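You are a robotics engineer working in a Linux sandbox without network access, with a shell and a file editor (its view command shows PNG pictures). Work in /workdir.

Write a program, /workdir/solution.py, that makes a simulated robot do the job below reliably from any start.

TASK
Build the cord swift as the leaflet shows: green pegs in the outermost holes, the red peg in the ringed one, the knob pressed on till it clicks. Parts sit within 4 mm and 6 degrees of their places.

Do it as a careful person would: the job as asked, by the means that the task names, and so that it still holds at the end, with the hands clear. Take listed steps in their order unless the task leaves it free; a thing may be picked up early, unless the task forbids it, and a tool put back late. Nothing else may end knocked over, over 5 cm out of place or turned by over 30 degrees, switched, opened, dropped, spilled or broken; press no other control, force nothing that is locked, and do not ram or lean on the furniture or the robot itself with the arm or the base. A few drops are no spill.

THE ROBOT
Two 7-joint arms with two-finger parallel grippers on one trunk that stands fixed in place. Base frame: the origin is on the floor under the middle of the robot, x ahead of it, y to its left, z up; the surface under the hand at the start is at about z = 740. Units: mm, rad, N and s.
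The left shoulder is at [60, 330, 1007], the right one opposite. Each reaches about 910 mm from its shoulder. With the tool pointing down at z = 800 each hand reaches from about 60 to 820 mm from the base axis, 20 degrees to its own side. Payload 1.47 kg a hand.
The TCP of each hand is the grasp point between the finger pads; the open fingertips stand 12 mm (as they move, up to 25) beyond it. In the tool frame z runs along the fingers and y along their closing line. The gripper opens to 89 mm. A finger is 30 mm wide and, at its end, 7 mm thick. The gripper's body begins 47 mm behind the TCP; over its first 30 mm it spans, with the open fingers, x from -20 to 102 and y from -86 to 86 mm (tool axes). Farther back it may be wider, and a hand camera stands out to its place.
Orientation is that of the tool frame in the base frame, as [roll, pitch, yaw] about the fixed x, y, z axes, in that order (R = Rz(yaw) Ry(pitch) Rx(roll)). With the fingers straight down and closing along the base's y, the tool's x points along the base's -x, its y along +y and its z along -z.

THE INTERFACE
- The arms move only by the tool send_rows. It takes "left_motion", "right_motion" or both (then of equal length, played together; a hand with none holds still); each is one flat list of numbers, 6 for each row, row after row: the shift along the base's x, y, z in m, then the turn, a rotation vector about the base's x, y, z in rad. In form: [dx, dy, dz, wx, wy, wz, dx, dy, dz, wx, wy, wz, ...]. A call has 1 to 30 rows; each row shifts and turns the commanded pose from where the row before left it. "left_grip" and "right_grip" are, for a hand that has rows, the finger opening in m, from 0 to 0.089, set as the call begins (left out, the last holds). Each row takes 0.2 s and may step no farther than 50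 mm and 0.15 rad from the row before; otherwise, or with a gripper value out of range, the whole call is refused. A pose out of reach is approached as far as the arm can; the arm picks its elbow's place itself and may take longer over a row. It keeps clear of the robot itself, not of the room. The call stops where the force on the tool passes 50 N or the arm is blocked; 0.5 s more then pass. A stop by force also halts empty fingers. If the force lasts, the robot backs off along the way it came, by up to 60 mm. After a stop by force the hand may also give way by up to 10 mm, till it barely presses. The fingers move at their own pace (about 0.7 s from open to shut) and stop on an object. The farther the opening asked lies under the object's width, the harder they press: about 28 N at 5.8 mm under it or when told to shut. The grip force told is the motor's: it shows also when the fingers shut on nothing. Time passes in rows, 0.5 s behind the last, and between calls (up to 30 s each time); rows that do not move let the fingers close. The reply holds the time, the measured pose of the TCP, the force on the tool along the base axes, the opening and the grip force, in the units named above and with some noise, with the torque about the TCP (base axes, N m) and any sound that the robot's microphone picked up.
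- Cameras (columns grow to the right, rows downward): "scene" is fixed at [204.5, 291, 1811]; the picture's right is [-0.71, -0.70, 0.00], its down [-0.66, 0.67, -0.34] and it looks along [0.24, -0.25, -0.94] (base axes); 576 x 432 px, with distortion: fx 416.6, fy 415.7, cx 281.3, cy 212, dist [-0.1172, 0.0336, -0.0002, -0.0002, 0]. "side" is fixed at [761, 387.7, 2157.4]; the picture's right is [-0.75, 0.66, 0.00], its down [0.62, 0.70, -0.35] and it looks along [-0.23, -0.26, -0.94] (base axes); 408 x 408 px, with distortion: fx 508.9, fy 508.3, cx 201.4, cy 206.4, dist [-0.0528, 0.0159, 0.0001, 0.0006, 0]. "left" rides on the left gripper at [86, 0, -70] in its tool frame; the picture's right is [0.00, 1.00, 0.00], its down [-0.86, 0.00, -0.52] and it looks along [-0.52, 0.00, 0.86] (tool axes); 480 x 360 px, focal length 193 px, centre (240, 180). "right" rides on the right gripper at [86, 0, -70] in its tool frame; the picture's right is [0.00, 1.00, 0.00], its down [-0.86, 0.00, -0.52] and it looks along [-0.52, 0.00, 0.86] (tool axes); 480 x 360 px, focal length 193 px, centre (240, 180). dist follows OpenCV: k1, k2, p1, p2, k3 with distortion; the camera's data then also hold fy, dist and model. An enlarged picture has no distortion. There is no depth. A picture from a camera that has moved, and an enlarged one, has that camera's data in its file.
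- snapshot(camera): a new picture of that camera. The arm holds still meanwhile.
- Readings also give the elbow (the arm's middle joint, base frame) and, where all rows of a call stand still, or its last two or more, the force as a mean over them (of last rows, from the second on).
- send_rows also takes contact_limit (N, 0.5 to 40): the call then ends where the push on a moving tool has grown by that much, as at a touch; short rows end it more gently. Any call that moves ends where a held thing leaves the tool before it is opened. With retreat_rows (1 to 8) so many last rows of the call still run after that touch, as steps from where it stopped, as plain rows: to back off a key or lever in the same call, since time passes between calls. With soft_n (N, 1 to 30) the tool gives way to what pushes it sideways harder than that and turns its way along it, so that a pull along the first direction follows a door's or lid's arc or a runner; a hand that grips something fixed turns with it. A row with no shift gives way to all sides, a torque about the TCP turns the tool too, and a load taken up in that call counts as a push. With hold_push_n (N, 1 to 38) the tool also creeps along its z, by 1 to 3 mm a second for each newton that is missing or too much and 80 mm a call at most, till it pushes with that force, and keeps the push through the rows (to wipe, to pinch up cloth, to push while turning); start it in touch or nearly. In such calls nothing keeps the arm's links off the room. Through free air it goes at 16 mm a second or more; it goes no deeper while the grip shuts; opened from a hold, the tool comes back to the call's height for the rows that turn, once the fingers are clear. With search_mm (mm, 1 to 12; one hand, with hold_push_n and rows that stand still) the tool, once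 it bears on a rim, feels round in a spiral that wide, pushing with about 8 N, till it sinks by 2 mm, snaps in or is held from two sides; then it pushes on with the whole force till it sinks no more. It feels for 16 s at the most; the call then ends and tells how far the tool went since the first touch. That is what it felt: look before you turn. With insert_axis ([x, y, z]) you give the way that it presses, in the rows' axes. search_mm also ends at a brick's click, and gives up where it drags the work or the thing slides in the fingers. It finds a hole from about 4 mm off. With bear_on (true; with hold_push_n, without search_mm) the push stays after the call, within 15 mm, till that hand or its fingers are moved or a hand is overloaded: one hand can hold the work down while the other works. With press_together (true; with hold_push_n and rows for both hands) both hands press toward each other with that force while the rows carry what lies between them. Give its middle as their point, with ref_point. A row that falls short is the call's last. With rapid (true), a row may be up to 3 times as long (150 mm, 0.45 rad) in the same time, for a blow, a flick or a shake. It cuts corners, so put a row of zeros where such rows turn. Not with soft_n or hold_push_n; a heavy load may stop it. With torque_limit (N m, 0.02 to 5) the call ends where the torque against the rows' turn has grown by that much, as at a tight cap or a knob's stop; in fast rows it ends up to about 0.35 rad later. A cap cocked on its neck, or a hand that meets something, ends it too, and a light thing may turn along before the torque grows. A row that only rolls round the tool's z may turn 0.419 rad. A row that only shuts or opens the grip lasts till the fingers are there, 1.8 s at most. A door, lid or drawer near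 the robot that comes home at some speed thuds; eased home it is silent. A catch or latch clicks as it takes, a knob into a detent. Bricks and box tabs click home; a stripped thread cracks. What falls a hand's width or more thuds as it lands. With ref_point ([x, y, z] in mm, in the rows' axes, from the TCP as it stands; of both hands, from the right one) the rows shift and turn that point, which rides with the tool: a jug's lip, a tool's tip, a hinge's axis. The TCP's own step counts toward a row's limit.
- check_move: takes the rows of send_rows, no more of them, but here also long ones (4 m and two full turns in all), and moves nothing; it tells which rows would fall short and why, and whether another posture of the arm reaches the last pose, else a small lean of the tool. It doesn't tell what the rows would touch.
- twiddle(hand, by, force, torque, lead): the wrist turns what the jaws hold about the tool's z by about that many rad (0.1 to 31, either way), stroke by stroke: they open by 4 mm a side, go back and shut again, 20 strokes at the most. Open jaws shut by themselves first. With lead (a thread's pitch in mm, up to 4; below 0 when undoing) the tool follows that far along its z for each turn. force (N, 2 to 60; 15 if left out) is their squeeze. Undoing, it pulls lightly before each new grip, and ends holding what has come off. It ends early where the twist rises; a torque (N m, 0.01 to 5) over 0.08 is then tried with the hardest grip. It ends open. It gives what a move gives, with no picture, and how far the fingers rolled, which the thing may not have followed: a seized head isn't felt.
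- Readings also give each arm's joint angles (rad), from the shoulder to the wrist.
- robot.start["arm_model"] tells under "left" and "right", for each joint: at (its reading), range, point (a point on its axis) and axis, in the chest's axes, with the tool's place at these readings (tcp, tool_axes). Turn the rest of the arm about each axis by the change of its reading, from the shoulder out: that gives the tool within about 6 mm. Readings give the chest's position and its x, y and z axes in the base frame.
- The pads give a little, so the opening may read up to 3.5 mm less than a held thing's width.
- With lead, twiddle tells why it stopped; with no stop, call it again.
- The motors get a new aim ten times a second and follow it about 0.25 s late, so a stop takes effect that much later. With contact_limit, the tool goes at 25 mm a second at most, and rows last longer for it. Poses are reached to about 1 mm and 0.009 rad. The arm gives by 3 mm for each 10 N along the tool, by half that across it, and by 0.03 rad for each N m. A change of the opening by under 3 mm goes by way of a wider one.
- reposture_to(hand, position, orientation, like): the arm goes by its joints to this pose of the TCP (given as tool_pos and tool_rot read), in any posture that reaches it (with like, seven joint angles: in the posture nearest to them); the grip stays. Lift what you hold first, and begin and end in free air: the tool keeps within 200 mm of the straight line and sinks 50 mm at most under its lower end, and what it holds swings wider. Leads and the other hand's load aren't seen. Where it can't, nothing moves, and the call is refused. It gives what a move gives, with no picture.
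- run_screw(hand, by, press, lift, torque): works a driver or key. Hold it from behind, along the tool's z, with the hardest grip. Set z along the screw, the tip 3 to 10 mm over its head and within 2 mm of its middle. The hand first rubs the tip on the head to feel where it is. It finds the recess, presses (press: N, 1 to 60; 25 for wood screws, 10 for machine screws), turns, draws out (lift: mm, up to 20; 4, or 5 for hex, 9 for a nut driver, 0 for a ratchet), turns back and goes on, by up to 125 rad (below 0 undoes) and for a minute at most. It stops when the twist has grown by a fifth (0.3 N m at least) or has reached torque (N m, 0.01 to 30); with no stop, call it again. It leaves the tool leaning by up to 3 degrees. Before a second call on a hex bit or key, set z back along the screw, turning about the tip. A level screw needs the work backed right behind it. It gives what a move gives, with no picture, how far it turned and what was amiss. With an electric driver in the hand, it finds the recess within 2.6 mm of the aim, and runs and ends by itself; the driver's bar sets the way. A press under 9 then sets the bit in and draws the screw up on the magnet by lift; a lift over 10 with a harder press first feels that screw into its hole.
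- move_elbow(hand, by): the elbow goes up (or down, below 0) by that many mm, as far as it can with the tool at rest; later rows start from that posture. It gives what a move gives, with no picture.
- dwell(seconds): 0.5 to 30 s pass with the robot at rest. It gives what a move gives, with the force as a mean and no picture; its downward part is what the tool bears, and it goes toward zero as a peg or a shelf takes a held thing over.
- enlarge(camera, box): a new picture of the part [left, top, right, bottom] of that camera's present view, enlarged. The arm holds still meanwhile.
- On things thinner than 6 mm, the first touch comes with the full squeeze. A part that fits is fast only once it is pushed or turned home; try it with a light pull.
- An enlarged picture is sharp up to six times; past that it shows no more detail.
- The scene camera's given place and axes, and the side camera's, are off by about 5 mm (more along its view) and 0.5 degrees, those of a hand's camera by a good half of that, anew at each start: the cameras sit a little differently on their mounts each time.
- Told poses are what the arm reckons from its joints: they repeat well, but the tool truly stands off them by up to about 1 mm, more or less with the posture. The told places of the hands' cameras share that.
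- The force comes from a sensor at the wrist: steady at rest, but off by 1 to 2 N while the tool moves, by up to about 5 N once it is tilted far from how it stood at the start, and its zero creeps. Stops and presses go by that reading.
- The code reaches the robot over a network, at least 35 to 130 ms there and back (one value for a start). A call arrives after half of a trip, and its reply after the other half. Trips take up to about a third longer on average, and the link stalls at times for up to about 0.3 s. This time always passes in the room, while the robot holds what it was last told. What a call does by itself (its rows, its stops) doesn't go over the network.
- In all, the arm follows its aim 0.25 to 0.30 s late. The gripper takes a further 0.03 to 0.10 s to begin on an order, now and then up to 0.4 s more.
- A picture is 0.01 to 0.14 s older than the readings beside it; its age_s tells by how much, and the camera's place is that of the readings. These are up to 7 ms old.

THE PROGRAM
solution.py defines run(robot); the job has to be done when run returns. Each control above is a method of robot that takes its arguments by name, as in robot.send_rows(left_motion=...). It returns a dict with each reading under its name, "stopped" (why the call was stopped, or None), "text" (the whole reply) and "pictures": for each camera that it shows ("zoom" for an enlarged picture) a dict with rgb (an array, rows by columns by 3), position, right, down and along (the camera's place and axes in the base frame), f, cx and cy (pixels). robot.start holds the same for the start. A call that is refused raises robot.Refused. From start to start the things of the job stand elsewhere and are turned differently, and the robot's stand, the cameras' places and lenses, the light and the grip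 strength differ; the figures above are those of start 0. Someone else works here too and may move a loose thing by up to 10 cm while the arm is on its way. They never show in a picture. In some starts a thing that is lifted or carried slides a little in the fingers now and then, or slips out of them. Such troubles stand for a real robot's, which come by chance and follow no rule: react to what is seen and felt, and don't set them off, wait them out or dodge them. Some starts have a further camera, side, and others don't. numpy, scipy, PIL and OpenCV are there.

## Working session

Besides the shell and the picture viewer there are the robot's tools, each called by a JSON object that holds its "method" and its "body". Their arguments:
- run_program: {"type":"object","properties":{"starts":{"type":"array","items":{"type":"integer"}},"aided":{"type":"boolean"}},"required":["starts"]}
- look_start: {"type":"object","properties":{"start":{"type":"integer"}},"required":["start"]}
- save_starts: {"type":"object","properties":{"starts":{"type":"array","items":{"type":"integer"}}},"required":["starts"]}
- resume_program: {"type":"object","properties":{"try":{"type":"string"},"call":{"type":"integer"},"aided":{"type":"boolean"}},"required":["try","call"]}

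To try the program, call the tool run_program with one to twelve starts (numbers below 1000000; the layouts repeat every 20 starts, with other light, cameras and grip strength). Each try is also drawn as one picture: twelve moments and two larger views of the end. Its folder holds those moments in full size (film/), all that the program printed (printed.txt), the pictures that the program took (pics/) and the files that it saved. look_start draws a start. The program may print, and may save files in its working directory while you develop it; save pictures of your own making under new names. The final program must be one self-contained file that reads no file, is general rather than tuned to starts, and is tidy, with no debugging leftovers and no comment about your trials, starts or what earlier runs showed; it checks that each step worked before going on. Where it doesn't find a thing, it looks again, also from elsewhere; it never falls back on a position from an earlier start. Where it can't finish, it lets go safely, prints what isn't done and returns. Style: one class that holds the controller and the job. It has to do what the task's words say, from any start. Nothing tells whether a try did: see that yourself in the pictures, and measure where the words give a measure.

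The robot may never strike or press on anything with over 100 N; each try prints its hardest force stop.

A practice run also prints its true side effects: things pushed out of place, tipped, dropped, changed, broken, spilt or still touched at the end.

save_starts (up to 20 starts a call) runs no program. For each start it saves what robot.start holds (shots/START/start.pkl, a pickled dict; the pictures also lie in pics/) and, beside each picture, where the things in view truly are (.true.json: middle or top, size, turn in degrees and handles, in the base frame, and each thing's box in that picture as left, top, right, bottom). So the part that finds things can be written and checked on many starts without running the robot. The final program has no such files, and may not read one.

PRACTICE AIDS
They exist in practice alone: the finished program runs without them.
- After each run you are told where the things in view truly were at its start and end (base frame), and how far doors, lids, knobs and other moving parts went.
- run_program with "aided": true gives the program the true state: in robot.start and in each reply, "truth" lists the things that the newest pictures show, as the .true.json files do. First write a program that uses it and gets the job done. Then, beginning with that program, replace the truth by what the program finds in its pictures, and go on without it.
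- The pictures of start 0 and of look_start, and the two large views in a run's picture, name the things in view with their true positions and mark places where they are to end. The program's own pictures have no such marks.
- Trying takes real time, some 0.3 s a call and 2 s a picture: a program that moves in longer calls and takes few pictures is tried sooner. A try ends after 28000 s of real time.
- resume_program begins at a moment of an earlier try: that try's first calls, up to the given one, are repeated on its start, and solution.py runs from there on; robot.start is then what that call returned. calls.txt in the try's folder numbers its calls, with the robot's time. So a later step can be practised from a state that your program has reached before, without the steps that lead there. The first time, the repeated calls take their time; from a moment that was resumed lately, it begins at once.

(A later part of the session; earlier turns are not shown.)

```bash
cd /workdir; head -22 runs/005_start0/printed.txt; tail -3 runs/005_start0/calls.txt; python3 - <<'EOF'
import pickle,cv2,numpy as np
L=pickle.load(open('runs/005_start0/log.pkl','rb'))
t=[z['rgb'][:,:,::-1] for _,p,z,_ in L]
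cv2.imwrite('v/a.png',np.vstack([np.hstack(t[i*3:i*3+3]) for i in range(3)]))
print(L[-1][3]['right_elbow'])
f=cv2.imread('runs/005_start0/film.png'); cv2.imwrite('v/b.png',f[400:])
EOF
```

```text
left [450.9 103.3 930. ] err [ 0.1  0.3 -0.4] [-0.0006  0.002  -0.0004] None [0.475, -0.016, 0.049, 2.171, 0.002, 0.988, -2.618] 88.7 6067.7
left [540.  78. 930.] err [ 0.4 -0.3  1.1] [-0.0006  0.002  -0.0004] None [0.447, 0.272, 0.04, 1.801, -0.012, 1.068, -2.651] 88.7 6069.1
left [540.  78. 813.] err [-0.7 -0.4 -1.2] [ 0.0036 -0.004   0.0016] None [0.438, 0.436, 0.052, 1.936, -0.037, 0.77, -2.628] 88.7 6070.3
left [540.  78. 813.] err [0.6 0.6 0. ] [-0.0016 -0.      0.0006] None [0.431, 0.436, 0.054, 1.93, -0.03, 0.775, -2.641] 88.7 6070.9
left [540.6  78.6 930. ] err [-0.8  0.4 -0.4] [-0.0016  0.002   0.0016] None [0.408, 0.271, 0.08, 1.81, -0.021, 1.063, -2.644] 88.7 6073.6
left [351.  41. 930.] err [-0.3  0.1  0.5] [-0.0016 -0.001   0.0016] None [0.545, -0.161, 0.229, 2.321, 0.045, 0.976, -2.393] 88.7 6074.9
left [351.  41. 805.] err [ 0.1 -0.1 -0.5] [-0.0016  0.003   0.0004] None [0.541, 0.098, 0.237, 2.459, -0.037, 0.59, -2.334] 88.7 6076.0
left [351.  41. 805.] err [-0.2 -0.5  1.2] [ 0.0036 -0.005   0.0016] None [0.545, 0.094, 0.237, 2.459, -0.051, 0.592, -2.318] 88.7 6077.3
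left [350.8  40.5 930. ] err [-0.1  1.  -0.1] [-0.0016  0.002  -0.0066] None [0.538, -0.159, 0.234, 2.32, 0.047, 0.977, -2.405] 88.7 6079.7
left [492. 223. 930.] err [ 0.8 -0.9 -0.5] [0.0036 0.     0.0006] None [0.304, -0.035, -0.058, 2.194, -0.005, 0.984, -2.892] 88.7 6081.7
left [492. 223. 813.] err [0.7 0.  0.7] [ 0.0006 -0.002  -0.0004] None [0.291, 0.169, -0.049, 2.327, 0.012, 0.646, -2.908] 88.7 6083.1
left [492. 223. 813.] err [-0.1  0.2  0.1] [ 0.0006 -0.002  -0.0004] None [0.291, 0.169, -0.049, 2.33, 0.012, 0.642, -2.908] 88.7 6084.3
left [491.9 223.2 930. ] err [-0.7  0.6  0.1] [-0.0016  0.004   0.0004] None [0.283, -0.04, -0.042, 2.197, 0.0, 0.988, -2.901] 88.7 6086.0
left [621. 397. 930.] err [ 0.2 -1.3  0.1] [-0.0036  0.004  -0.0016] None [-0.696, 0.435, 0.693, 1.686, -0.298, 1.134, -3.065] 88.7 6087.5
left [621. 397. 805.] err [0.7 0.6 0.1] [ 0.0036 -0.005   0.0036] None [-0.639, 0.604, 0.593, 1.817, -0.44, 0.848, -2.969] 88.7 6088.9
left [621. 397. 805.] err [-0.7 -0.4 -0.7] [-0.0056 -0.      0.0036] None [-0.644, 0.606, 0.599, 1.817, -0.433, 0.853, -2.978] 88.7 6090.0
left [620.3 396.6 930. ] err [0.1 0.7 0.7] [ 0.0016  0.002  -0.0046] None [-0.695, 0.428, 0.686, 1.691, -0.297, 1.131, -3.07] 88.7 6092.3
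left [520.4 462.4 930. ] err [ 0.3 -1.6 -0.9] [ 0.0056 -0.002   0.0006] None [-1.613, 0.421, 1.47, 2.054, -0.483, 1.091, -3.058] 88.7 6093.7
left [520.4 462.4 805. ] err [  0.6  -2.8 113.5] [ 0.0086 -0.002  -0.0036] stopped in row 2 (left hand): the arm was blocked (forearm on something outside); the commanded pose is now the measured one [-1.592, 0.454, 1.452, 2.066, -0.527, 1.079, -3.03] 88.7 6094.4
left [520.4 462.4 805. ] err [  1.   -4.2 110. ] [ 0.0226 -0.0001 -0.0106] stopped in row 2 (left hand): the arm was blocked (forearm on something outside); the commanded pose is now the measured one [-1.571, 0.422, 1.428, 2.077, -0.511, 1.056, -3.044] 88.7 6096.6
right [ 383.  -260.3  930. ] err [-0.3  0.5 -0.3] [-0.0016  0.     -0.0016] None [1.265, -0.754, -0.925, 2.532, -0.628, 1.201, -2.388] 88.7 6099.5
right [ 309. -352.  930.] err [0.1 0.1 0. ] [ 0.0016 -0.005  -0.0016] None [0.895, -1.154, -0.798, 2.735, -0.723, 1.447, -2.534] 88.7 6100.5
52 53.3 s send_rows
53 53.4 s snapshot
54 53.5 s enlarge
[301.9, -404.1, 1164.0]
```

View /workdir/v/a.png

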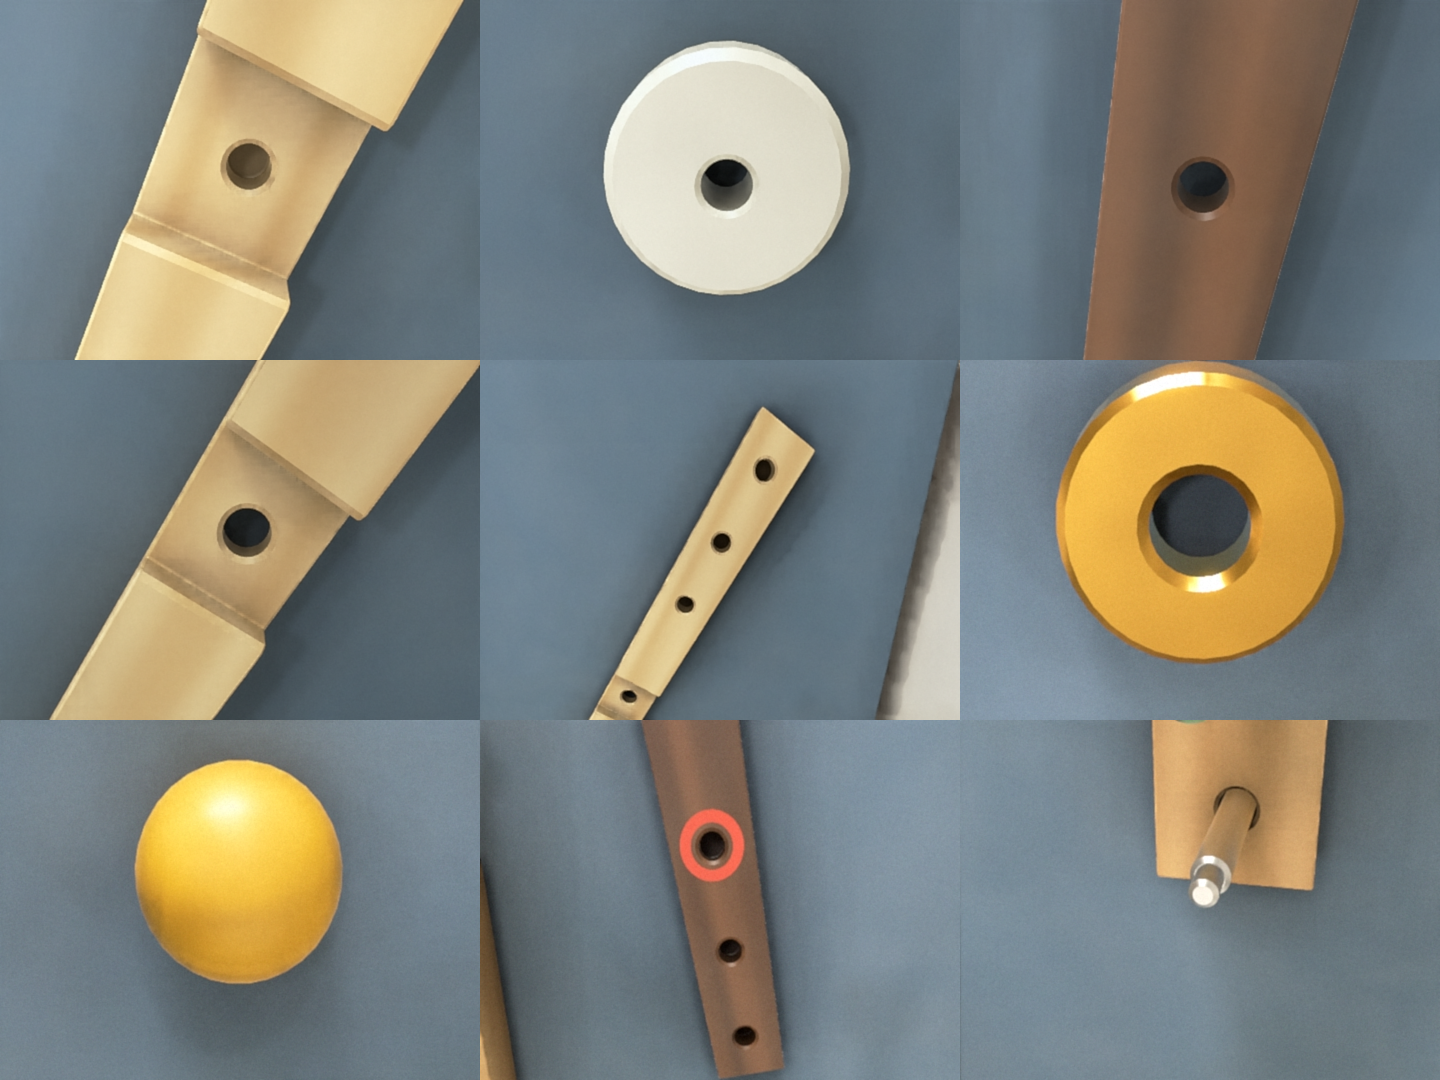

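View /workdir/v/b.png

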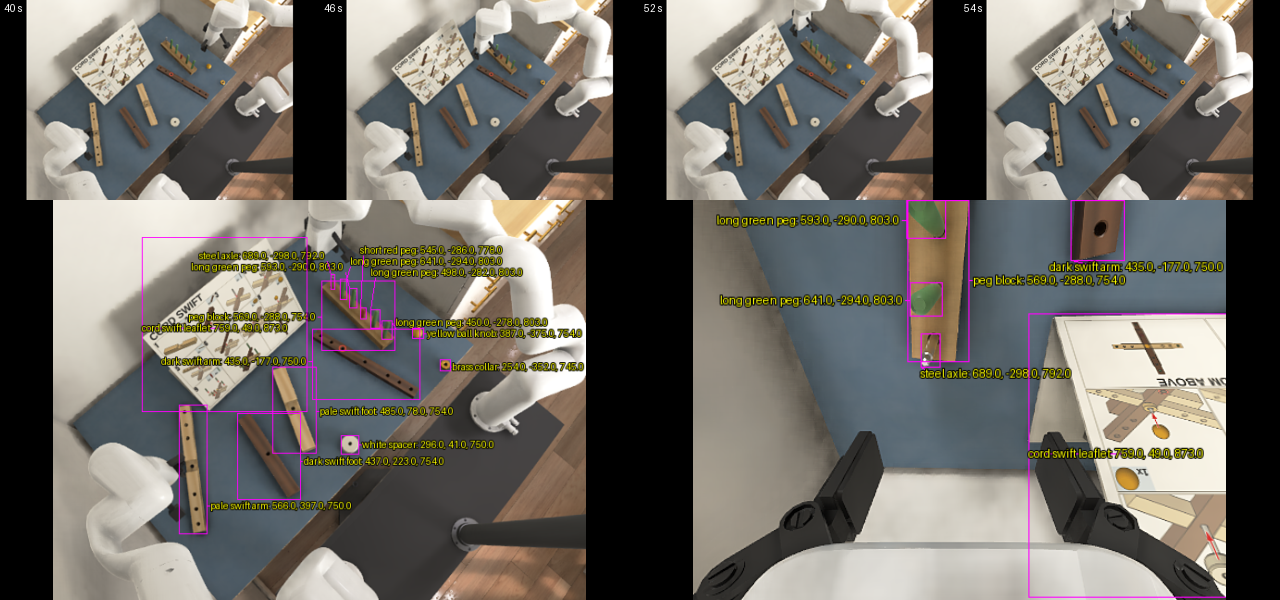

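```bash
cd /workdir
python3 - <<'EOF'
import pickle
for s in range(20):
    st=pickle.load(open(f'shots/{s}/start.pkl','rb'))
    print([(c,p['f'],p['cx'],p['cy'],'dist' in p,p['rgb'].shape[1]) for c,p in st['pictures'].items() if c in('left','right')]) if s%4==0 else 0
EOF
cat > ex.py <<'EOF'
import numpy as np, cv2, time, pickle
from scipy.spatial.transform import Rotation as Rot
def Rz(a): return Rot.from_rotvec([0,0,a]).as_matrix()
def Ry(a): return Rot.from_rotvec([0,a,0]).as_matrix()
def ori(yaw,tilt=0): return Rz(yaw)@Ry(-tilt)@np.diag([1.,-1,-1])
class C:
    def __init__(s,robot):
        s.r=robot; s.last=robot.start; s.log=[]; s.cmd={h:s.pose(h) for h in('left','right')}
    def pose(s,h): return np.array(s.last[h+'_tool_pos']),Rot.from_euler('xyz',s.last[h+'_tool_rot']).as_matrix()
    def go(s,h,p=None,R=None,grip=None,w=None,step=30,still=0,quiet=False,**k):
        p0,R0=s.cmd[h]
        if p is None: p=p0
        if w is not None: R=Rot.from_rotvec(w).as_matrix()@R0
        if R is None: R=R0
        if w is None: w=Rot.from_matrix(R@R0.T).as_rotvec()
        d=np.array(p)-p0; w=np.array(w)
        n=int(max(np.linalg.norm(d)/step,np.linalg.norm(w)/.13))+1
        kw={h+'_motion':[float(x) for x in list(d/1000/n)+list(w/n)]*n+[0.]*6*still}
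        if grip is not None: kw[h+'_grip']=grip/1000
        s.last=s.r.send_rows(**kw,**k)
        p1,R1=s.pose(h); s.cmd[h]=(np.array(p,float),R) if not s.last['stopped'] else (p1,R1)
        if not quiet: print(h,np.round(p,1),'err',np.round(p1-p,1),np.round(Rot.from_matrix(R1@R.T).as_rotvec()*1000),s.last['stopped'],np.round(s.last[h+'_joint angles'],2),s.last[h+'_width'],s.last[h+'_ft_force'],s.last[h+'_gripper_force'])
    def look(s,h,P=None,size=480,tag=''):
        pic=s.r.snapshot(camera=h)['pictures'][h]; z=None
        if size<480:
            v=np.array(P)-pic['position']; z=v@pic['along']
            u=pic['cx']+pic['f']*(v@pic['right'])/z; w=pic['cy']+pic['f']*(v@pic['down'])/z
            l=int(np.clip(u-size/2,0,480-size)); t=int(np.clip(w-size*3/8,0,360-size*.75))
            z=s.r.enlarge(camera=h,box=[l,t,l+size,int(t+size*.75)])['pictures']['zoom']
        s.log.append((tag,pic,z,s.last))
EOF
cp ex.py solution.py; cat >> solution.py <<'EOF'
def run(robot):
    c=C(robot)
    print(robot.start['text'][-400:])
    c.go('left',[430,200,1050],w=[0,0,-2.9]); print(c.last['text'][-330:])
    c.go('right',[430,-250,1050],w=[0,0,-2.9]); print(c.last['text'][-330:])
    c.go('left',[500,330,1000],ori(0)); c.go('right',[500,-300,1000],ori(0))
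    for i in range(3): c.go('left')
    for i in range(8): c.go('left',c.cmd['left'][0]+[.3,0,0])
    for i in range(4): c.go('left',c.cmd['left'][0]+[0,0,-5],still=3)
    c.go('left',[700,400,900],ori(0,.3)); c.go('left',[600,0,900],ori(-1.5,.3)); c.go('left',[600,0,900],ori(.5,0)); c.go('left',[500,100,1000],ori(0,0))
    c.go('right',[750,-300,900],ori(0,.4)); c.go('right',[500,-330,900],ori(1.5,0)); c.go('right',[500,-330,900],ori(-1,0))
    c.go('right',[500,-330,1000],ori(0,0))
    # right camera looks level at the left hand
    c.go('right',[500,-170,920],ori(np.pi/2,1.2))
    c.go('right',[500,-170,920],ori(np.pi/2,2.0))
    c.go('left',[500,100,1000],ori(np.pi/2,0))
    for g in (89,60,40,14,0):
        c.go('left',grip=g,still=6); c.look('right',[500,100,1050],240,f'g{g}')
    c.go('left',[500,100,1000],ori(0,0),grip=89)
    c.look('right',[500,100,1080],280,'side'); c.look('right',[500,100,1010],80,'side')
    pickle.dump(c.log,open('log.pkl','wb'))
EOF
```

```text
[('right', 193.4, 240.0, 180.0, False, 480), ('left', 193.4, 240.0, 180.0, False, 480)]
[('right', 193.4, 240.0, 180.0, False, 480), ('left', 193.4, 240.0, 180.0, False, 480)]
[('right', 193.4, 240.0, 180.0, False, 480), ('left', 193.4, 240.0, 180.0, False, 480)]
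[('right', 193.4, 240.0, 180.0, False, 480), ('left', 193.4, 240.0, 180.0, False, 480)]
[('right', 193.4, 240.0, 180.0, False, 480), ('left', 193.4, 240.0, 180.0, False, 480)]
```

{"method": "run_program", "body": {"starts": [1]}}

```text
start 1: the program ran to its end; ended at 63 s after 50 calls; force stops 1, the hardest at 50 N; side effects: none; picture: runs/006_start1/film.png
truly, at the start (base frame, mm): pale swift foot middle [706.0, -16.0, 754.0], turned -176.0 degrees; dark swift foot middle [598.0, 224.0, 754.0], turned 6.0 degrees; white spacer middle [746.0, 125.0, 750.0], turned 178.0 degrees; pale swift arm middle [720.0, 392.0, 750.0], turned -22.0 degrees; dark swift arm middle [655.0, -146.0, 750.0], turned -10.0 degrees; long green peg middle [484.0, -255.0, 803.0], turned -107.0 degrees; long green peg middle [530.0, -269.0, 803.0], turned -107.0 degrees; long green peg middle [622.0, -298.0, 803.0], turned -107.0 degrees; long green peg middle [668.0, -312.0, 803.0], turned -107.0 degrees; short red peg middle [576.0, -283.0, 778.0], turned -107.0 degrees; brass collar middle [522.0, 146.0, 745.0], turned -67.0 degrees; steel axle middle [714.0, -326.0, 792.0], turned -107.0 degrees; yellow ball knob middle [627.0, 53.0, 754.0], turned -49.0 degrees; peg block middle [599.0, -291.0, 754.0], turned -17.0 degrees
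truly, at the end (base frame, mm): pale swift foot middle [706.0, -16.0, 754.0], turned -176.0 degrees; dark swift foot middle [598.0, 224.0, 754.0], turned 6.0 degrees; white spacer middle [746.0, 125.0, 750.0], turned 178.0 degrees; pale swift arm middle [720.0, 392.0, 750.0], turned -22.0 degrees; dark swift arm middle [655.0, -146.0, 750.0], turned -10.0 degrees; long green peg middle [482.0, -260.0, 803.0], turned -106.0 degrees; long green peg middle [530.0, -269.0, 803.0], turned -107.0 degrees; long green peg middle [622.0, -298.0, 803.0], turned -107.0 degrees; long green peg middle [668.0, -312.0, 803.0], turned -107.0 degrees; short red peg middle [576.0, -283.0, 778.0], turned -107.0 degrees; brass collar middle [522.0, 146.0, 745.0], turned -67.0 degrees; steel axle middle [714.0, -326.0, 792.0], turned -107.0 degrees; yellow ball knob middle [627.0, 53.0, 754.0], turned -49.0 degrees; peg block middle [599.0, -291.0, 754.0], turned -17.0 degrees
0.2] 0.0
left [600   0 900] err [-168.8  183.3  141.2] [ -410.  -215. -3071.] None [ 2.45 -1.6  -0.83  1.8  -1.03  2.23 -1.21] 88.7 [-0.7, -0.6, -0.1] 0.0
left [ 500  100 1000] err [-169.3  184.2  141.6] [-4.600e+02 -3.000e+00 -3.072e+03] None [ 2.39 -1.48 -0.57  1.74 -0.64  2.54 -1.42] 88.7 [0.0, -0.4, -0.2] 0.1
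right [ 750 -300  900] err [-0.4 -0.2  0.3] [ 0. -3.  0.] None [ 0.47  0.62 -0.51  1.61  0.45  0.61 -0.22] 88.7 [-0.4, 0.1, -0.6] 0.0
right [ 500 -330  900] err [ 0.   0.1 -0.8] [-3. -3.  1.] None [ 0.36 -0.02 -0.36  2.26 -0.01  0.89 -1.49] 88.7 [-0.6, -0.9, -0.6] 0.1
right [ 500 -330  900] err [ 0.1  0.6 -0.5] [-2. -1.  4.] None [ 0.3  -0.01 -0.3   2.26 -0.01  0.89  1.  ] 88.7 [-0.4, -0.7, -0.9] 0.0
right [ 500 -330 1000] err [ 0.3  0.2 -1.1] [-4. -1.  5.] None [ 0.44 -0.13 -0.42  2.08 -0.06  1.18  0.04] 88.7 [-0.1, 0.0, -0.7] 0.1
right [ 500 -170  920] err [ 0.   0.3 -0.5] [-1. -1. -3.] None [ 0.76  0.38 -0.96  2.22  1.41  1.62 -2.5 ] 88.7 [-0.9, 1.1, 1.4] 0.0
right [ 500 -170  920] err [ 3.7  0.7 17.9] [-111.   -5.    1.] stopped in row 7 (right hand): the force on the tool passed its limit at 50 N (the readings are from after the stop); the commanded pose is now the measured one [ 0.31  0.75 -0.6   2.1   1.72  2.28 -2.71] 88.7 [-1.3, 2.2, 0.6] 0.2
left [ 500  100 1000] err [-169.1  181.7  141.7] [ 219.  270. 1831.] stopped in row 4 (left hand): the arm was blocked (upper arm on something outside); the commanded pose is now the measured one [ 2.3  -1.46 -0.59  1.78 -0.63  2.45 -1.28] 88.7 [0.2, -0.7, 0.0] 0.0
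left [ 330.9  281.7 1141.7] err [ 0.  -0.1  0. ] [0. 0. 0.] None [ 2.3  -1.46 -0.59  1.78 -0.63  2.45 -1.28] 88.7 [0.0, -0.5, 0.2] 0.0
left [ 330.9  281.7 1141.7] err [-0.1  0.  -0.1] [0. 0. 0.] None [ 2.3  -1.46 -0.59  1.78 -0.63  2.45 -1.28] 60.0 [0.0, -0.6, 0.2] 0.0
left [ 330.9  281.7 1141.7] err [-0.2  0.1 -0.3] [ 2.  1. -1.] None [ 2.3  -1.46 -0.6   1.78 -0.63  2.45 -1.28] 40.0 [-0.1, -0.3, 0.1] 0.1
left [ 330.9  281.7 1141.7] err [0.4 0.9 0.7] [ 2.  1. -1.] None [ 2.3  -1.46 -0.6   1.77 -0.63  2.45 -1.28] 13.9 [-0.1, -0.8, -0.4] 0.0
left [ 330.9  281.7 1141.7] err [0.4 0.9 0.7] [ 2.  1. -1.] None [ 2.3  -1.46 -0.6   1.77 -0.63  2.45 -1.28] 0.0 [0.0, -0.8, -0.3] 19.9
left [ 500  100 1000] err [-161.9  173.   135.5] [ -430.   -36. -2757.] stopped in row 3 (left hand): the arm was blocked (upper arm on something outside); the commanded pose is now the measured one [ 2.34 -1.49 -0.6   1.78 -0.66  2.45 -1.18] 88.7 [-0.1, -0.4, -0.5] 0.0
```

```bash
cd /workdir; head -48 runs/006_start1/printed.txt | cut -c1-330
```

```text
ht_tool_pos: [436.3, -155.4, 1039.7]
right_tool_rot: [-3.141, 0.0, 3.14]
right_ft_force: [0.0, 0.0, 0.0]
right_wrist_torque: [0.0, 0.0, 0.0]
right_width: 88.7
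right_gripper_force: 0.0
right_joint angles: [1.45, -0.363, -0.871, 2.053, -0.283, 1.339, -2.459]
right_elbow: [91.0, -407.1, 1292.8]
chest position: [-0.1, -0.1, 1007.1]
chest axes: [[1.0, -0.0002, 0.0], [0.0002, 1.0, 0.0], [0.0, 0.0, 1.0]]
left [ 430  200 1050] err [  1.  -16.8  -8.8] [   3.   -0. 1438.] None [ 2.85 -1.84 -0.45  1.93 -1.44  2.7  -3.06] 88.7 [0.1, 0.1, -0.2] 0.0
04, 0.0]
right_width: 88.7
right_gripper_force: 0.1
right_joint angles: [1.45, -0.363, -0.871, 2.053, -0.283, 1.339, -2.459]
right_elbow: [91.0, -407.1, 1292.8]
left joints allow a turn about the tool's z of: [0.0, -6.283]
chest position: [-0.1, -0.1, 1007.1]
chest axes: [[1.0, -0.0001, 0.0], [0.0001, 1.0, 0.0], [0.0, 0.0, 1.0]]
right [ 430 -250 1050] err [-0.2  0.1 -1.3] [ 4.  3. -3.] None [ 0.78 -0.39 -0.47  2.14 -0.17  1.35  0.14] 88.7 [0.2, -0.1, -0.2] 0.0
 0.04, 0.01]
right_width: 88.7
right_gripper_force: 0.0
right_joint angles: [0.778, -0.389, -0.473, 2.145, -0.173, 1.353, 0.138]
right_elbow: [27.8, -395.1, 1295.9]
right joints allow a turn about the tool's z of: [3.142, -4.189]
chest position: [-0.1, -0.1, 1007.1]
chest axes: [[1.0, 0.0, 0.0], [0.0, 1.0, 0.0], [0.0, 0.0, 1.0]]
left [ 500  330 1000] err [ -69.1 -146.6   41.3] [ 2.000e+00 -1.000e+00  1.679e+03] None [ 2.84 -1.84 -0.45  1.93 -1.44  2.7  -3.06] 88.7 [0.1, -0.1, 0.2] 0.1
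right [ 500 -300 1000] err [-0.6  0.  -1.2] [ 2. -3.  2.] None [ 0.7  -0.15 -0.6   2.08 -0.09  1.18  0.14] 88.7 [-0.2, -0.4, 0.2] 0.1
left [ 500.  330. 1000.] err [ -69.1 -146.6   41.2] [ 2.000e+00 -1.000e+00  1.679e+03] None [ 2.84 -1.84 -0.45  1.93 -1.44  2.7  -3.06] 88.7 [0.0, -0.1, 0.1] 0.0
left [ 500.  330. 1000.] err [ -69.1 -146.6   41.3] [ 2.000e+00 -1.000e+00  1.679e+03] None [ 2.84 -1.84 -0.45  1.93 -1.44  2.7  -3.06] 88.7 [0.0, -0.3, 0.2] 0.2
left [ 500.  330. 1000.] err [ -69.1 -146.6   41.2] [ 2.000e+00 -1.000e+00  1.679e+03] None [ 2.84 -1.84 -0.45  1.93 -1.44  2.7  -3.06] 88.7 [0.0, -0.1, 0.0] 0.0
left [ 500.3  330.  1000. ] err [ -69.4 -146.6   41.3] [ 2.000e+00 -1.000e+00  1.679e+03] None [ 2.84 -1.84 -0.45  1.93 -1.44  2.7  -3.06] 88.7 [0.2, 0.0, 0.2] 0.0
left [ 500.6  330.  1000. ] err [ -69.  -146.8   41.7] [   3.   -0. 1679.] None [ 2.86 -1.85 -0.44  1.92 -1.45  2.72 -3.06] 88.7 [0.1, -0.1, 0.1] 0.1
left [ 500.9  330.  1000. ] err [ -69.3 -146.9   41.7] [ 2.000e+00 -1.000e+00  1.679e+03] None [ 2.86 -1.85 -0.44  1.93 -1.45  2.72 -3.06] 88.7 [-0.2, 0.0, -0.1] 0.1
left [ 501.2  330.  1000. ] err [ -69.6 -146.9   41.7] [ 2.000e+00 -1.000e+00  1.679e+03] None [ 2.86 -1.85 -0.44  1.93 -1.45  2.72 -3.06] 88.7 [0.0, -0.1, 0.1] 0.1
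left [ 501.5  330.  1000. ] err [ -69.9 -146.9   41.7] [ 2.000e+00 -1.000e+00  1.679e+03] None [ 2.86 -1.85 -0.44  1.93 -1.45  2.72 -3.06] 88.7 [0.2, 0.0, -0.1] 0.1
left [ 501.8  330.  1000. ] err [ -70.2 -146.9   41.7] [ 2.000e+00 -1.000e+00  1.679e+03] None [ 2.86 -1.85 -0.44  1.93 -1.45  2.72 -3.06] 88.7 [-0.2, 0.0, 0.1] 0.1
left [ 502.1  330.  1000. ] err [ -70.5 -146.9   41.7] [ 2.000e+00 -1.000e+00  1.679e+03] None [ 2.86 -1.85 -0.44  1.93 -1.45  2.72 -3.06] 88.7 [0.1, -0.2, 0.1] 0.0
left [ 502.4  330.  1000. ] err [ -70.8 -146.9   41.7] [ 2.000e+00 -1.000e+00  1.679e+03] None [ 2.86 -1.85 -0.44  1.93 -1.45  2.72 -3.06] 88.7 [0.2, 0.0, 0.0] 0.1
left [502.4 330.  995. ] err [ -70.8 -146.9   46.7] [ 2.000e+00 -1.000e+00  1.679e+03] None [ 2.86 -1.85 -0.44  1.93 -1.45  2.72 -3.06] 88.7 [0.3, 0.0, 0.0] 0.1
left [502.4 330.  990. ] err [ -70.8 -146.9   51.7] [ 2.000e+00 -1.000e+00  1.679e+03] None [ 2.86 -1.85 -0.44  1.93 -1.45  2.72 -3.06] 88.7 [0.1, 0.0, 0.4] 0.0
left [502.4 330.  985. ] err [ -70.8 -146.9   56.7] [ 2.000e+00 -1.000e+00  1.679e+03] None [ 2.86 -1.85 -0.44  1.93 -1.45  2.72 -3.06] 88.7 [0.0, -0.1, 0.0] 0.1
left [502.4 330.  980. ] err [ -70.8 -146.9   61.7] [ 2.000e+00 -1.000e+00  1.679e+03] None [ 2.86 -1.85 -0.44  1.93 -1.45  2.72 -3.06] 88.7 [0.0, -0.2, 0.1] 0.0
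left [700 400 900] err [-268.4 -216.9  141.7] [-250.  225. 1665.] None [ 2.86 -1.85 -0.44  1.93 -1.45  2.72 -3.06] 88.7 [0.1, 0.0, 0.2] 0.1
left [600   0 900] err [-168.4  183.1  141.7] [   40.  -459. -3070.] None [ 2.86 -1.85 -0.44  1.93 -1.45  2.72 -3.06] 88.7 [-0.2, 0.1, 0.2] 0.0
left [600   0 900] err [-168.8  183.3  141.2] [ -410.  -215. -3071.] None [ 2.45 -1.6  -0.83  1.8  -1.03  2.23 -1.21] 88.7 [-0.7, -0.6, -0.1] 0.0
```

```bash
cd /workdir
cp ex.py solution.py; cat >> solution.py <<'EOF'
def run(robot):
    c=C(robot)
    c.go('left',[430,250,1050],w=[0,0,2.9])
    c.go('right',[430,-250,1050],w=[0,0,-2.9])
    c.go('left',[500,330,1000],ori(0)); c.go('right',[500,-300,1000],ori(0))
    for i in range(2): c.go('left')
    for i in range(10): c.go('left',c.cmd['left'][0]+[.3,0,0])
    for i in range(4): c.go('left',c.cmd['left'][0]+[0,0,-5],still=3)
    c.go('left',[700,400,900],ori(0,.3)); c.go('left',[600,0,900],ori(-1.5,.3)); c.go('left',[600,0,900],ori(.5,0)); c.go('left',[450,330,1000],ori(0,0))
    sc=robot.start['pictures']['scene']
    def zoom(P,size,tag):
        v=np.array(P)-sc['position']; z=v@sc['along']
        u=sc['cx']+sc['f']*(v@sc['right'])/z; w=sc['cy']+sc['f']*(v@sc['down'])/z
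        l=int(np.clip(u-size/2,0,576-size)); t=int(np.clip(w-size*3/8,0,432-size*.75))
        z=robot.enlarge(camera='scene',box=[l,t,l+size,int(t+size*.75)])['pictures']['zoom']
        c.log.append((tag,None,z,c.last))
    P=np.array([450,-200,960.]); az=np.arctan2(*(P-sc['position'])[1::-1])
    d=P+[0,0,30]-sc['position']; el=np.arctan2(-d[2],np.hypot(d[0],d[1]))
    c.go('right',P,ori(az,-el))
    for g in (89,60,40,14,0):
        c.go('right',grip=g,still=6); zoom(P+[0,0,40],200,f'g{g}'); c.look('right',tag=f'h{g}')
    R=Rot.from_rotvec(np.array([-np.sin(az),np.cos(az),0])*el).as_matrix()@ori(az-np.pi/2,0)
    c.go('right',P,R,grip=14,still=4)
    zoom(P+[0,0,60],280,'side'); zoom(P,96,'side2')
    c.go('right',P,R,grip=89,still=4); zoom(P,96,'side3')
    pickle.dump(c.log,open('log.pkl','wb'))
EOF
```

```text
(no output)
```

{"method": "run_program", "body": {"starts": [1]}}

```text
start 1: the program ran to its end; ended at 61 s after 45 calls; force stops 0; side effects: none; picture: runs/007_start1/film.png
truly, at the start (base frame, mm): pale swift foot middle [706.0, -16.0, 754.0], turned -176.0 degrees; dark swift foot middle [598.0, 224.0, 754.0], turned 6.0 degrees; white spacer middle [746.0, 125.0, 750.0], turned 178.0 degrees; pale swift arm middle [720.0, 392.0, 750.0], turned -22.0 degrees; dark swift arm middle [655.0, -146.0, 750.0], turned -10.0 degrees; long green peg middle [484.0, -255.0, 803.0], turned -107.0 degrees; long green peg middle [530.0, -269.0, 803.0], turned -107.0 degrees; long green peg middle [622.0, -298.0, 803.0], turned -107.0 degrees; long green peg middle [668.0, -312.0, 803.0], turned -107.0 degrees; short red peg middle [576.0, -283.0, 778.0], turned -107.0 degrees; brass collar middle [522.0, 146.0, 745.0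], turned -67.0 degrees; steel axle middle [714.0, -326.0, 792.0], turned -107.0 degrees; yellow ball knob middle [627.0, 53.0, 754.0], turned -49.0 degrees; peg block middle [599.0, -291.0, 754.0], turned -17.0 degrees
truly, at the end (base frame, mm): pale swift foot middle [706.0, -16.0, 754.0], turned -176.0 degrees; dark swift foot middle [598.0, 224.0, 754.0], turned 6.0 degrees; white spacer middle [746.0, 125.0, 750.0], turned 178.0 degrees; pale swift arm middle [720.0, 392.0, 750.0], turned -22.0 degrees; dark swift arm middle [655.0, -146.0, 750.0], turned -10.0 degrees; long green peg middle [484.0, -255.0, 803.0], turned -107.0 degrees; long green peg middle [530.0, -269.0, 803.0], turned -107.0 degrees; long green peg middle [622.0, -298.0, 803.0], turned -107.0 degrees; long green peg middle [668.0, -312.0, 803.0], turned -107.0 degrees; short red peg middle [576.0, -283.0, 778.0], turned -107.0 degrees; brass collar middle [522.0, 146.0, 745.0], turned -67.0 degrees; steel axle middle [714.0, -326.0, 792.0], turned -107.0 degrees; yellow ball knob middle [627.0, 53.0, 754.0], turned -49.0 degrees; peg block middle [599.0, -291.0, 754.0], turned -17.0 degrees
 0.5] [-0. -3. -2.] None [ 0.12 -0.12 -0.11  2.07 -0.01  1.18  0.01] 88.7 [-0.3, 0.2, 0.4] 0.0
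left [ 502.7  330.  1000. ] err [-0.7  1.1  0.5] [-0. -3. -2.] None [ 0.12 -0.12 -0.11  2.07 -0.01  1.18  0.01] 88.7 [-0.2, 0.0, 0.4] 0.1
left [ 503.  330. 1000.] err [-0.4  0.2  0.6] [-0. -3. -2.] None [ 0.12 -0.11 -0.11  2.07 -0.01  1.18  0.01] 88.7 [-0.5, 0.2, 0.3] 0.0
left [503. 330. 995.] err [0.1 1.2 0.8] [-0. -3. -2.] None [ 0.12 -0.11 -0.11  2.08 -0.01  1.17  0.  ] 88.7 [-0.2, -0.4, -0.1] 0.1
left [503. 330. 990.] err [0.1 1.2 1. ] [-0. -3. -2.] None [ 0.12 -0.11 -0.11  2.09 -0.01  1.16  0.  ] 88.7 [0.0, 0.2, 0.2] 0.0
left [503. 330. 985.] err [-0.2  1.2  1. ] [-0. -3. -2.] None [ 0.12 -0.1  -0.11  2.1  -0.01  1.14  0.  ] 88.7 [-0.1, 0.2, 0.3] 0.0
left [503. 330. 980.] err [-0.2  1.1  1. ] [-0. -3. -2.] None [ 0.12 -0.1  -0.11  2.11 -0.01  1.13  0.  ] 88.7 [-0.3, 0.1, 0.3] 0.0
left [700 400 900] err [-0.6  1.4  0.6] [-0.  4. -5.] None [-0.01  0.45 -0.13  1.74  0.15  0.67 -0.22] 88.7 [-0.6, 0.2, 0.3] 0.2
left [600   0 900] err [0.3 0.8 1.2] [1. 1. 3.] None [ 0.22  0.52  0.31  1.62  0.13  0.87 -1.09] 88.7 [-0.6, -0.4, -0.7] 0.1
left [600   0 900] err [0.3 1.5 0.1] [-2.  4.  2.] None [ 0.64  0.62 -0.13  1.37  0.08  1.16  1.  ] 88.7 [0.0, 0.3, -0.6] 0.0
left [ 450  330 1000] err [-0.1  1.3  0.6] [-2. -4. -0.] None [ 0.35 -0.3  -0.32  2.24 -0.1   1.19  0.08] 88.7 [0.1, -0.5, 0.3] 0.1
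right [ 450. -200.  960.] err [-1.4  0.8 -1.1] [-6. -0.  7.] None [ 0.86 -0.05 -0.45  2.09 -0.17  1.28 -0.58] 88.7 [-0.2, -0.4, -0.5] 0.1
right [ 450. -200.  960.] err [-1.2  0.4 -0.7] [-6. -0.  4.] None [ 0.86 -0.05 -0.45  2.09 -0.17  1.28 -0.58] 88.7 [0.0, -0.3, -0.4] 0.1
right [ 450. -200.  960.] err [-1.2  0.4 -0.7] [-6. -0.  4.] None [ 0.86 -0.05 -0.45  2.09 -0.17  1.28 -0.58] 60.0 [0.2, -0.2, -0.4] 0.0
right [ 450. -200.  960.] err [-1.2  0.4 -0.7] [-6. -0.  4.] None [ 0.86 -0.05 -0.45  2.09 -0.17  1.28 -0.58] 40.0 [0.2, -0.1, -0.4] 0.0
right [ 450. -200.  960.] err [-1.2  0.4 -0.7] [-6. -0.  4.] None [ 0.86 -0.05 -0.45  2.09 -0.17  1.28 -0.58] 13.9 [0.3, -0.1, -0.5] 0.1
right [ 450. -200.  960.] err [-1.2  0.4 -0.7] [-6. -0.  4.] None [ 0.86 -0.05 -0.45  2.09 -0.17  1.28 -0.58] 0.0 [0.2, -0.1, -0.6] 19.2
right [ 450. -200.  960.] err [-1.  -0.1 -0.9] [ 2.  3. -2.] None [ 0.78 -0.05 -0.38  2.09 -0.16  1.28  0.99] 13.9 [0.1, -0.3, -0.6] 0.1
right [ 450. -200.  960.] err [-0.9 -0.2 -1. ] [ 2.  3. -2.] None [ 0.78 -0.05 -0.38  2.09 -0.16  1.28  0.99] 88.7 [0.1, -0.3, -0.6] 0.1
```

```bash
cd /workdir; head -16 runs/007_start1/printed.txt | cut -c1-110; python3 - <<'EOF'
import pickle,cv2,numpy as np
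from scipy.spatial.transform import Rotation as Rot
L=pickle.load(open('runs/007_start1/log.pkl','rb'))
t=[]
for tag,p,z,last in L:
    if z is None or tag in('g60','g0'): continue
    P=np.array(last['right_tool_pos']);R=Rot.from_euler('xyz',last['right_tool_rot']).as_matrix()
    side=tag.startswith('side'); half=40 if tag in('side2','side3') else 120; sc=240/half
    a,b=np.meshgrid(np.arange(480)/sc-half,np.arange(480)/sc-(half*2-40 if half>50 else 40))
    X=P+a[...,None]*R[:,0 if side else 1]+b[...,None]*R[:,2]
    v=X-z['position'];d=v@z['along']
    im=cv2.remap(z['rgb'][:,:,::-1],(z['cx']+z['f']*(v@z['right'])/d).astype('f4'),(z['cy']+z['f']*(v@z['down'])/d).astype('f4'),1)
    im=(255*(im/255.)**.6).astype('u1')
    st=20 if half>50 else 10
    for k in range(-200,200,st):
        x=int((k+half)*sc);cv2.line(im,(x,0),(x,479),(0,200,0) if k else (0,0,255),1)
        y=int((k+(half*2-40 if half>50 else 40))*sc);cv2.line(im,(0,y),(479,y),(0,200,0) if k else (0,0,255),1)
    t.append(im)
cv2.imwrite('v/a.png',np.vstack([np.hstack(t[i*3:i*3+3]) for i in range(2)]))
EOF
```

```text
left [ 430  250 1050] err [-0.2  1.   0.5] [-0. -2. -2.] None [ 0.22 -0.35 -0.01  2.15 -0.    1.34 -0.03] 88.7
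right [ 430 -250 1050] err [-0.3  0.2 -1.2] [1. 0. 3.] None [ 0.78 -0.39 -0.47  2.15 -0.18  1.35  0.14] 88.7 [
left [ 500  330 1000] err [-0.1  1.5  0.3] [-2.  0.  0.] None [ 0.12 -0.12 -0.12  2.08 -0.01  1.18  0.  ] 88.7
right [ 500 -300 1000] err [-0.6 -0.1 -1.1] [0. 0. 0.] None [ 0.71 -0.14 -0.61  2.08 -0.09  1.18  0.14] 88.7 [
left [ 500.  330. 1000.] err [-0.5  1.2  0.4] [-0. -3. -2.] None [ 0.12 -0.12 -0.11  2.08 -0.02  1.18  0.01] 8
left [ 500.  330. 1000.] err [-0.6  1.2  0.4] [-0. -3. -2.] None [ 0.12 -0.12 -0.11  2.08 -0.02  1.18  0.01] 8
left [ 500.3  330.  1000. ] err [-0.9  1.2  0.4] [-0. -3. -2.] None [ 0.12 -0.12 -0.11  2.08 -0.02  1.18  0.01
left [ 500.6  330.  1000. ] err [-0.2  0.8  0.4] [-0. -3. -2.] None [ 0.12 -0.12 -0.11  2.08 -0.01  1.18  0.01
left [ 500.9  330.  1000. ] err [-0.6  0.9  0.5] [-0. -3. -2.] None [ 0.12 -0.12 -0.11  2.08 -0.01  1.18  0.01
left [ 501.2  330.  1000. ] err [-0.9  0.9  0.5] [-0. -3. -2.] None [ 0.12 -0.12 -0.11  2.08 -0.01  1.18  0.01
left [ 501.5  330.  1000. ] err [-1.2  0.9  0.5] [-0. -3. -2.] None [ 0.12 -0.12 -0.11  2.08 -0.01  1.18  0.01
left [ 501.8  330.  1000. ] err [0.2 1.1 0.4] [-0. -3. -2.] None [ 0.12 -0.12 -0.11  2.07 -0.01  1.18  0.01] 8
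left [ 502.1  330.  1000. ] err [-0.1  1.1  0.4] [-0. -3. -2.] None [ 0.12 -0.12 -0.11  2.07 -0.01  1.18  0.01
left [ 502.4  330.  1000. ] err [-0.4  1.1  0.5] [-0. -3. -2.] None [ 0.12 -0.12 -0.11  2.07 -0.01  1.18  0.01
left [ 502.7  330.  1000. ] err [-0.7  1.1  0.5] [-0. -3. -2.] None [ 0.12 -0.12 -0.11  2.07 -0.01  1.18  0.01
left [ 503.  330. 1000.] err [-0.4  0.2  0.6] [-0. -3. -2.] None [ 0.12 -0.11 -0.11  2.07 -0.01  1.18  0.01] 8
```

View /workdir/v/a.png

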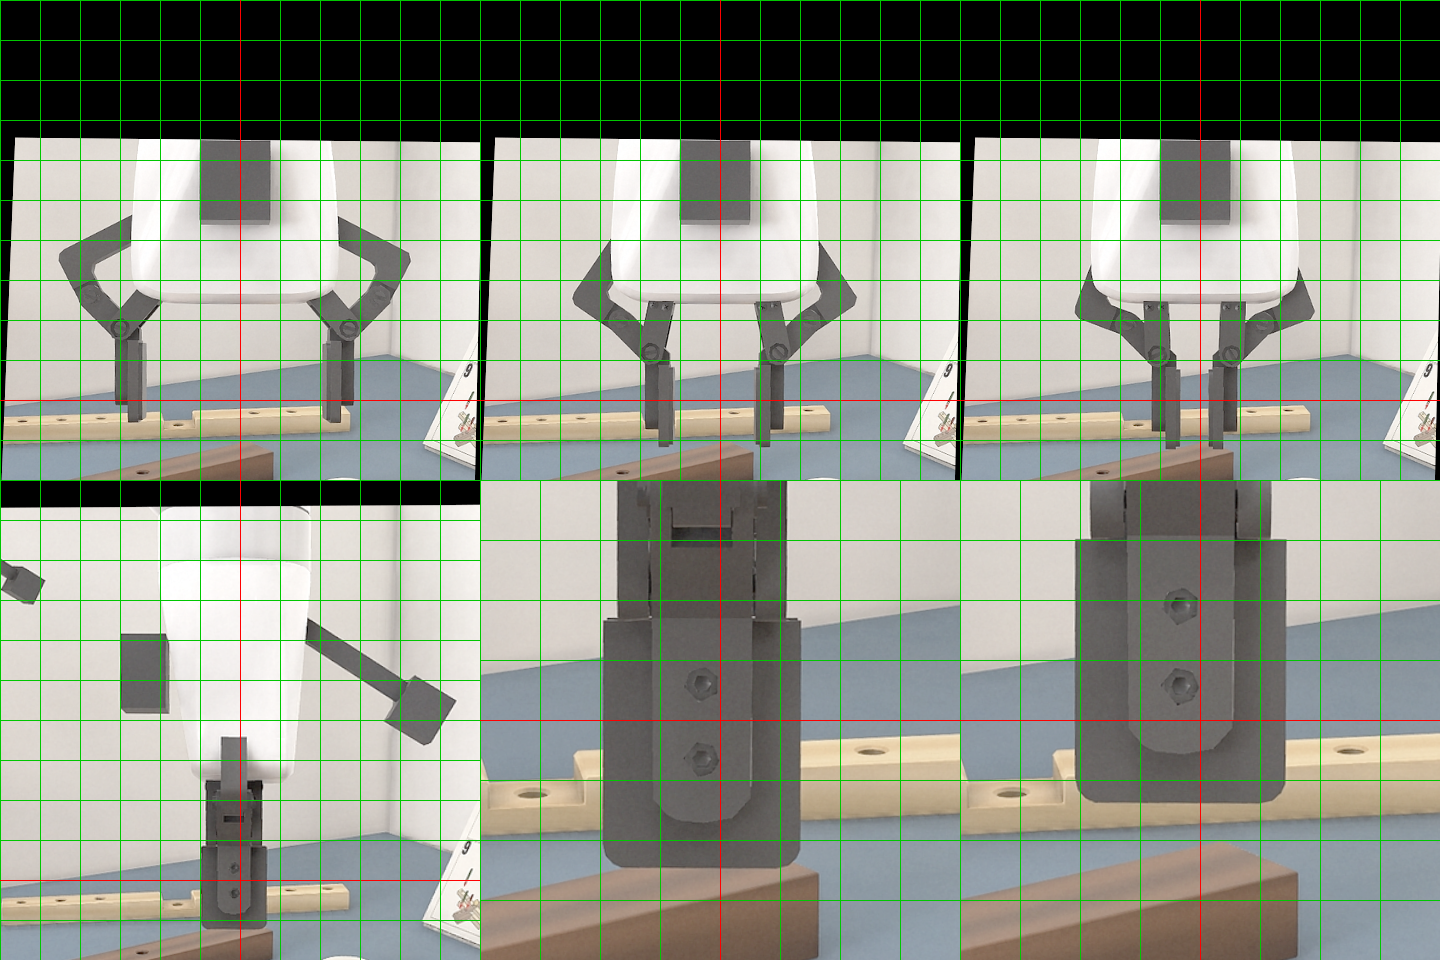

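```bash
cd /workdir
cat > mot.py <<'EOF'
import numpy as np, cv2, pickle
from scipy.spatial.transform import Rotation
SHOULDER = {"left": np.array([60.0, 330.0, 1007.0]), "right": np.array([60.0, -330.0, 1007.0])}
SIDE = {"left": 1, "right": -1}
def wrap(a): return (a + np.pi) % (2 * np.pi) - np.pi
def frame(p=(0,0,0), turn=(0,0,0)):
    T=np.eye(4); T[:3,:3]=Rotation.from_rotvec(turn).as_matrix(); T[:3,3]=p; return T
def tool_pose(p,yaw,tilt=0.0):
    return frame(p,(0,0,yaw))@frame(turn=(0,-tilt,0))@np.diag([1.,-1,-1,1])
def tool_yaw(T): return np.arctan2(T[0,1],-T[1,1])
def bearing(h,p): return np.arctan2(p[1]-SHOULDER[h][1],p[0]-SHOULDER[h][0])
class C:
    def __init__(s,robot):
        s.robot=robot; s.state=robot.start; s.aim={h:s.tool(h) for h in SIDE}; s.log=[]
    def tool(s,h):
        T=frame(s.state[h+'_tool_pos']); T[:3,:3]=Rotation.from_euler('xyz',s.state[h+'_tool_rot']).as_matrix(); return T
    def line(s,h,A,B,step=40):
        q7=SIDE[h]*s.state[h+'_joint angles'][6]
        a,b=bearing(h,A[:3,3]),bearing(h,B[:3,3])
        ya=a+q7+wrap(tool_yaw(A)-a-q7); yb=b+wrap(tool_yaw(B)-b)
        RA=Rotation.from_matrix((frame(turn=(0,0,-ya))@A)[:3,:3]); RB=Rotation.from_matrix((frame(turn=(0,0,-yb))@B)[:3,:3])
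        w=(RB*RA.inv()).as_rotvec()
        n=int(max(np.linalg.norm(B[:3,3]-A[:3,3])/step,np.hypot(yb-ya,np.linalg.norm(w))/.14))+1
        out=[]
        for t in np.arange(1,n+1)/n:
            T=frame(A[:3,3]*(1-t)+B[:3,3]*t,(0,0,ya+(yb-ya)*t))
            T[:3,:3]=T[:3,:3]@(Rotation.from_rotvec(w*t)*RA).as_matrix(); out.append(T)
        return out
    def go(s,h,B,grip=None,step=40,still=0,**k):
        path=s.line(h,s.aim[h],B,step)+[B]*still
        for i in range(0,len(path),30):
            rows=[];A=s.aim[h]
            for T in path[i:i+30]:
                rows+=list((T[:3,3]-A[:3,3])/1000)+list(Rotation.from_matrix(T[:3,:3]@A[:3,:3].T).as_rotvec());A=T
            kw={h+'_motion':[float(x) for x in rows]}
            if grip is not None: kw[h+'_grip']=grip/1000
            s.state=s.robot.send_rows(**kw,**k); s.aim[h]=A
            M=s.tool(h)
            if s.state['stopped'] or np.linalg.norm(M[:3,3]-A[:3,3])>4:
                print('SHORT',h,s.state['stopped'],M[:3,3],A[:3,3],s.state[h+'_joint angles']); s.aim[h]=M; return False
        return True
    def snap(s,h,tag,box=None):
        pic=s.robot.snapshot(camera=h)['pictures'][h] if box is None else s.robot.enlarge(camera=h,box=box)['pictures']['zoom']
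        s.log.append(dict(tag=tag,hand=h,pic=pic,state={k:v for k,v in s.state.items() if k not in('pictures','text')}))
    def home(s,h):
        T=s.aim[h]; p=T[:3,3]; b=bearing(h,p); S=SHOULDER[h]
        if abs(p[1])>400:
            s.go(h,frame([-50*np.cos(b),-50*np.sin(b),20])@T)
            T=s.aim[h]; B=frame(S)@frame(turn=(0,0,-b))@frame(-S)@T; B[0,3]=370
            s.go(h,B)
        s.go(h,tool_pose([370,SIDE[h]*290,1100],0,.2))
        e=s.state[h+'_elbow']
        s.state=s.robot.move_elbow(hand=h,by=60)
        print(h,e,s.state[h+'_elbow'],s.state[h+'_joint angles'],s.tool(h)[:3,3]-s.aim[h][:3,3])
EOF
cp mot.py solution.py; cat >> solution.py <<'EOF'
def run(robot):
    c=C(robot)
    for h in SIDE: c.home(h)
    for h,sg in SIDE.items():
        c.snap(h,'s0')
        c.go(h,tool_pose([560,sg*330,1090],0,.5)); c.snap(h,'s1')
        c.snap(h,'f0',[80,190,200,280]); c.snap(h,'f1',[280,190,400,280])
        c.go(h,tool_pose([540,sg*60,1090],0,.5)); c.snap(h,'s2')
        c.go(h,tool_pose([370,sg*290,1100],0,.2))
    pickle.dump(c.log,open('log.pkl','wb'))
EOF
```

```text
(no output)
```

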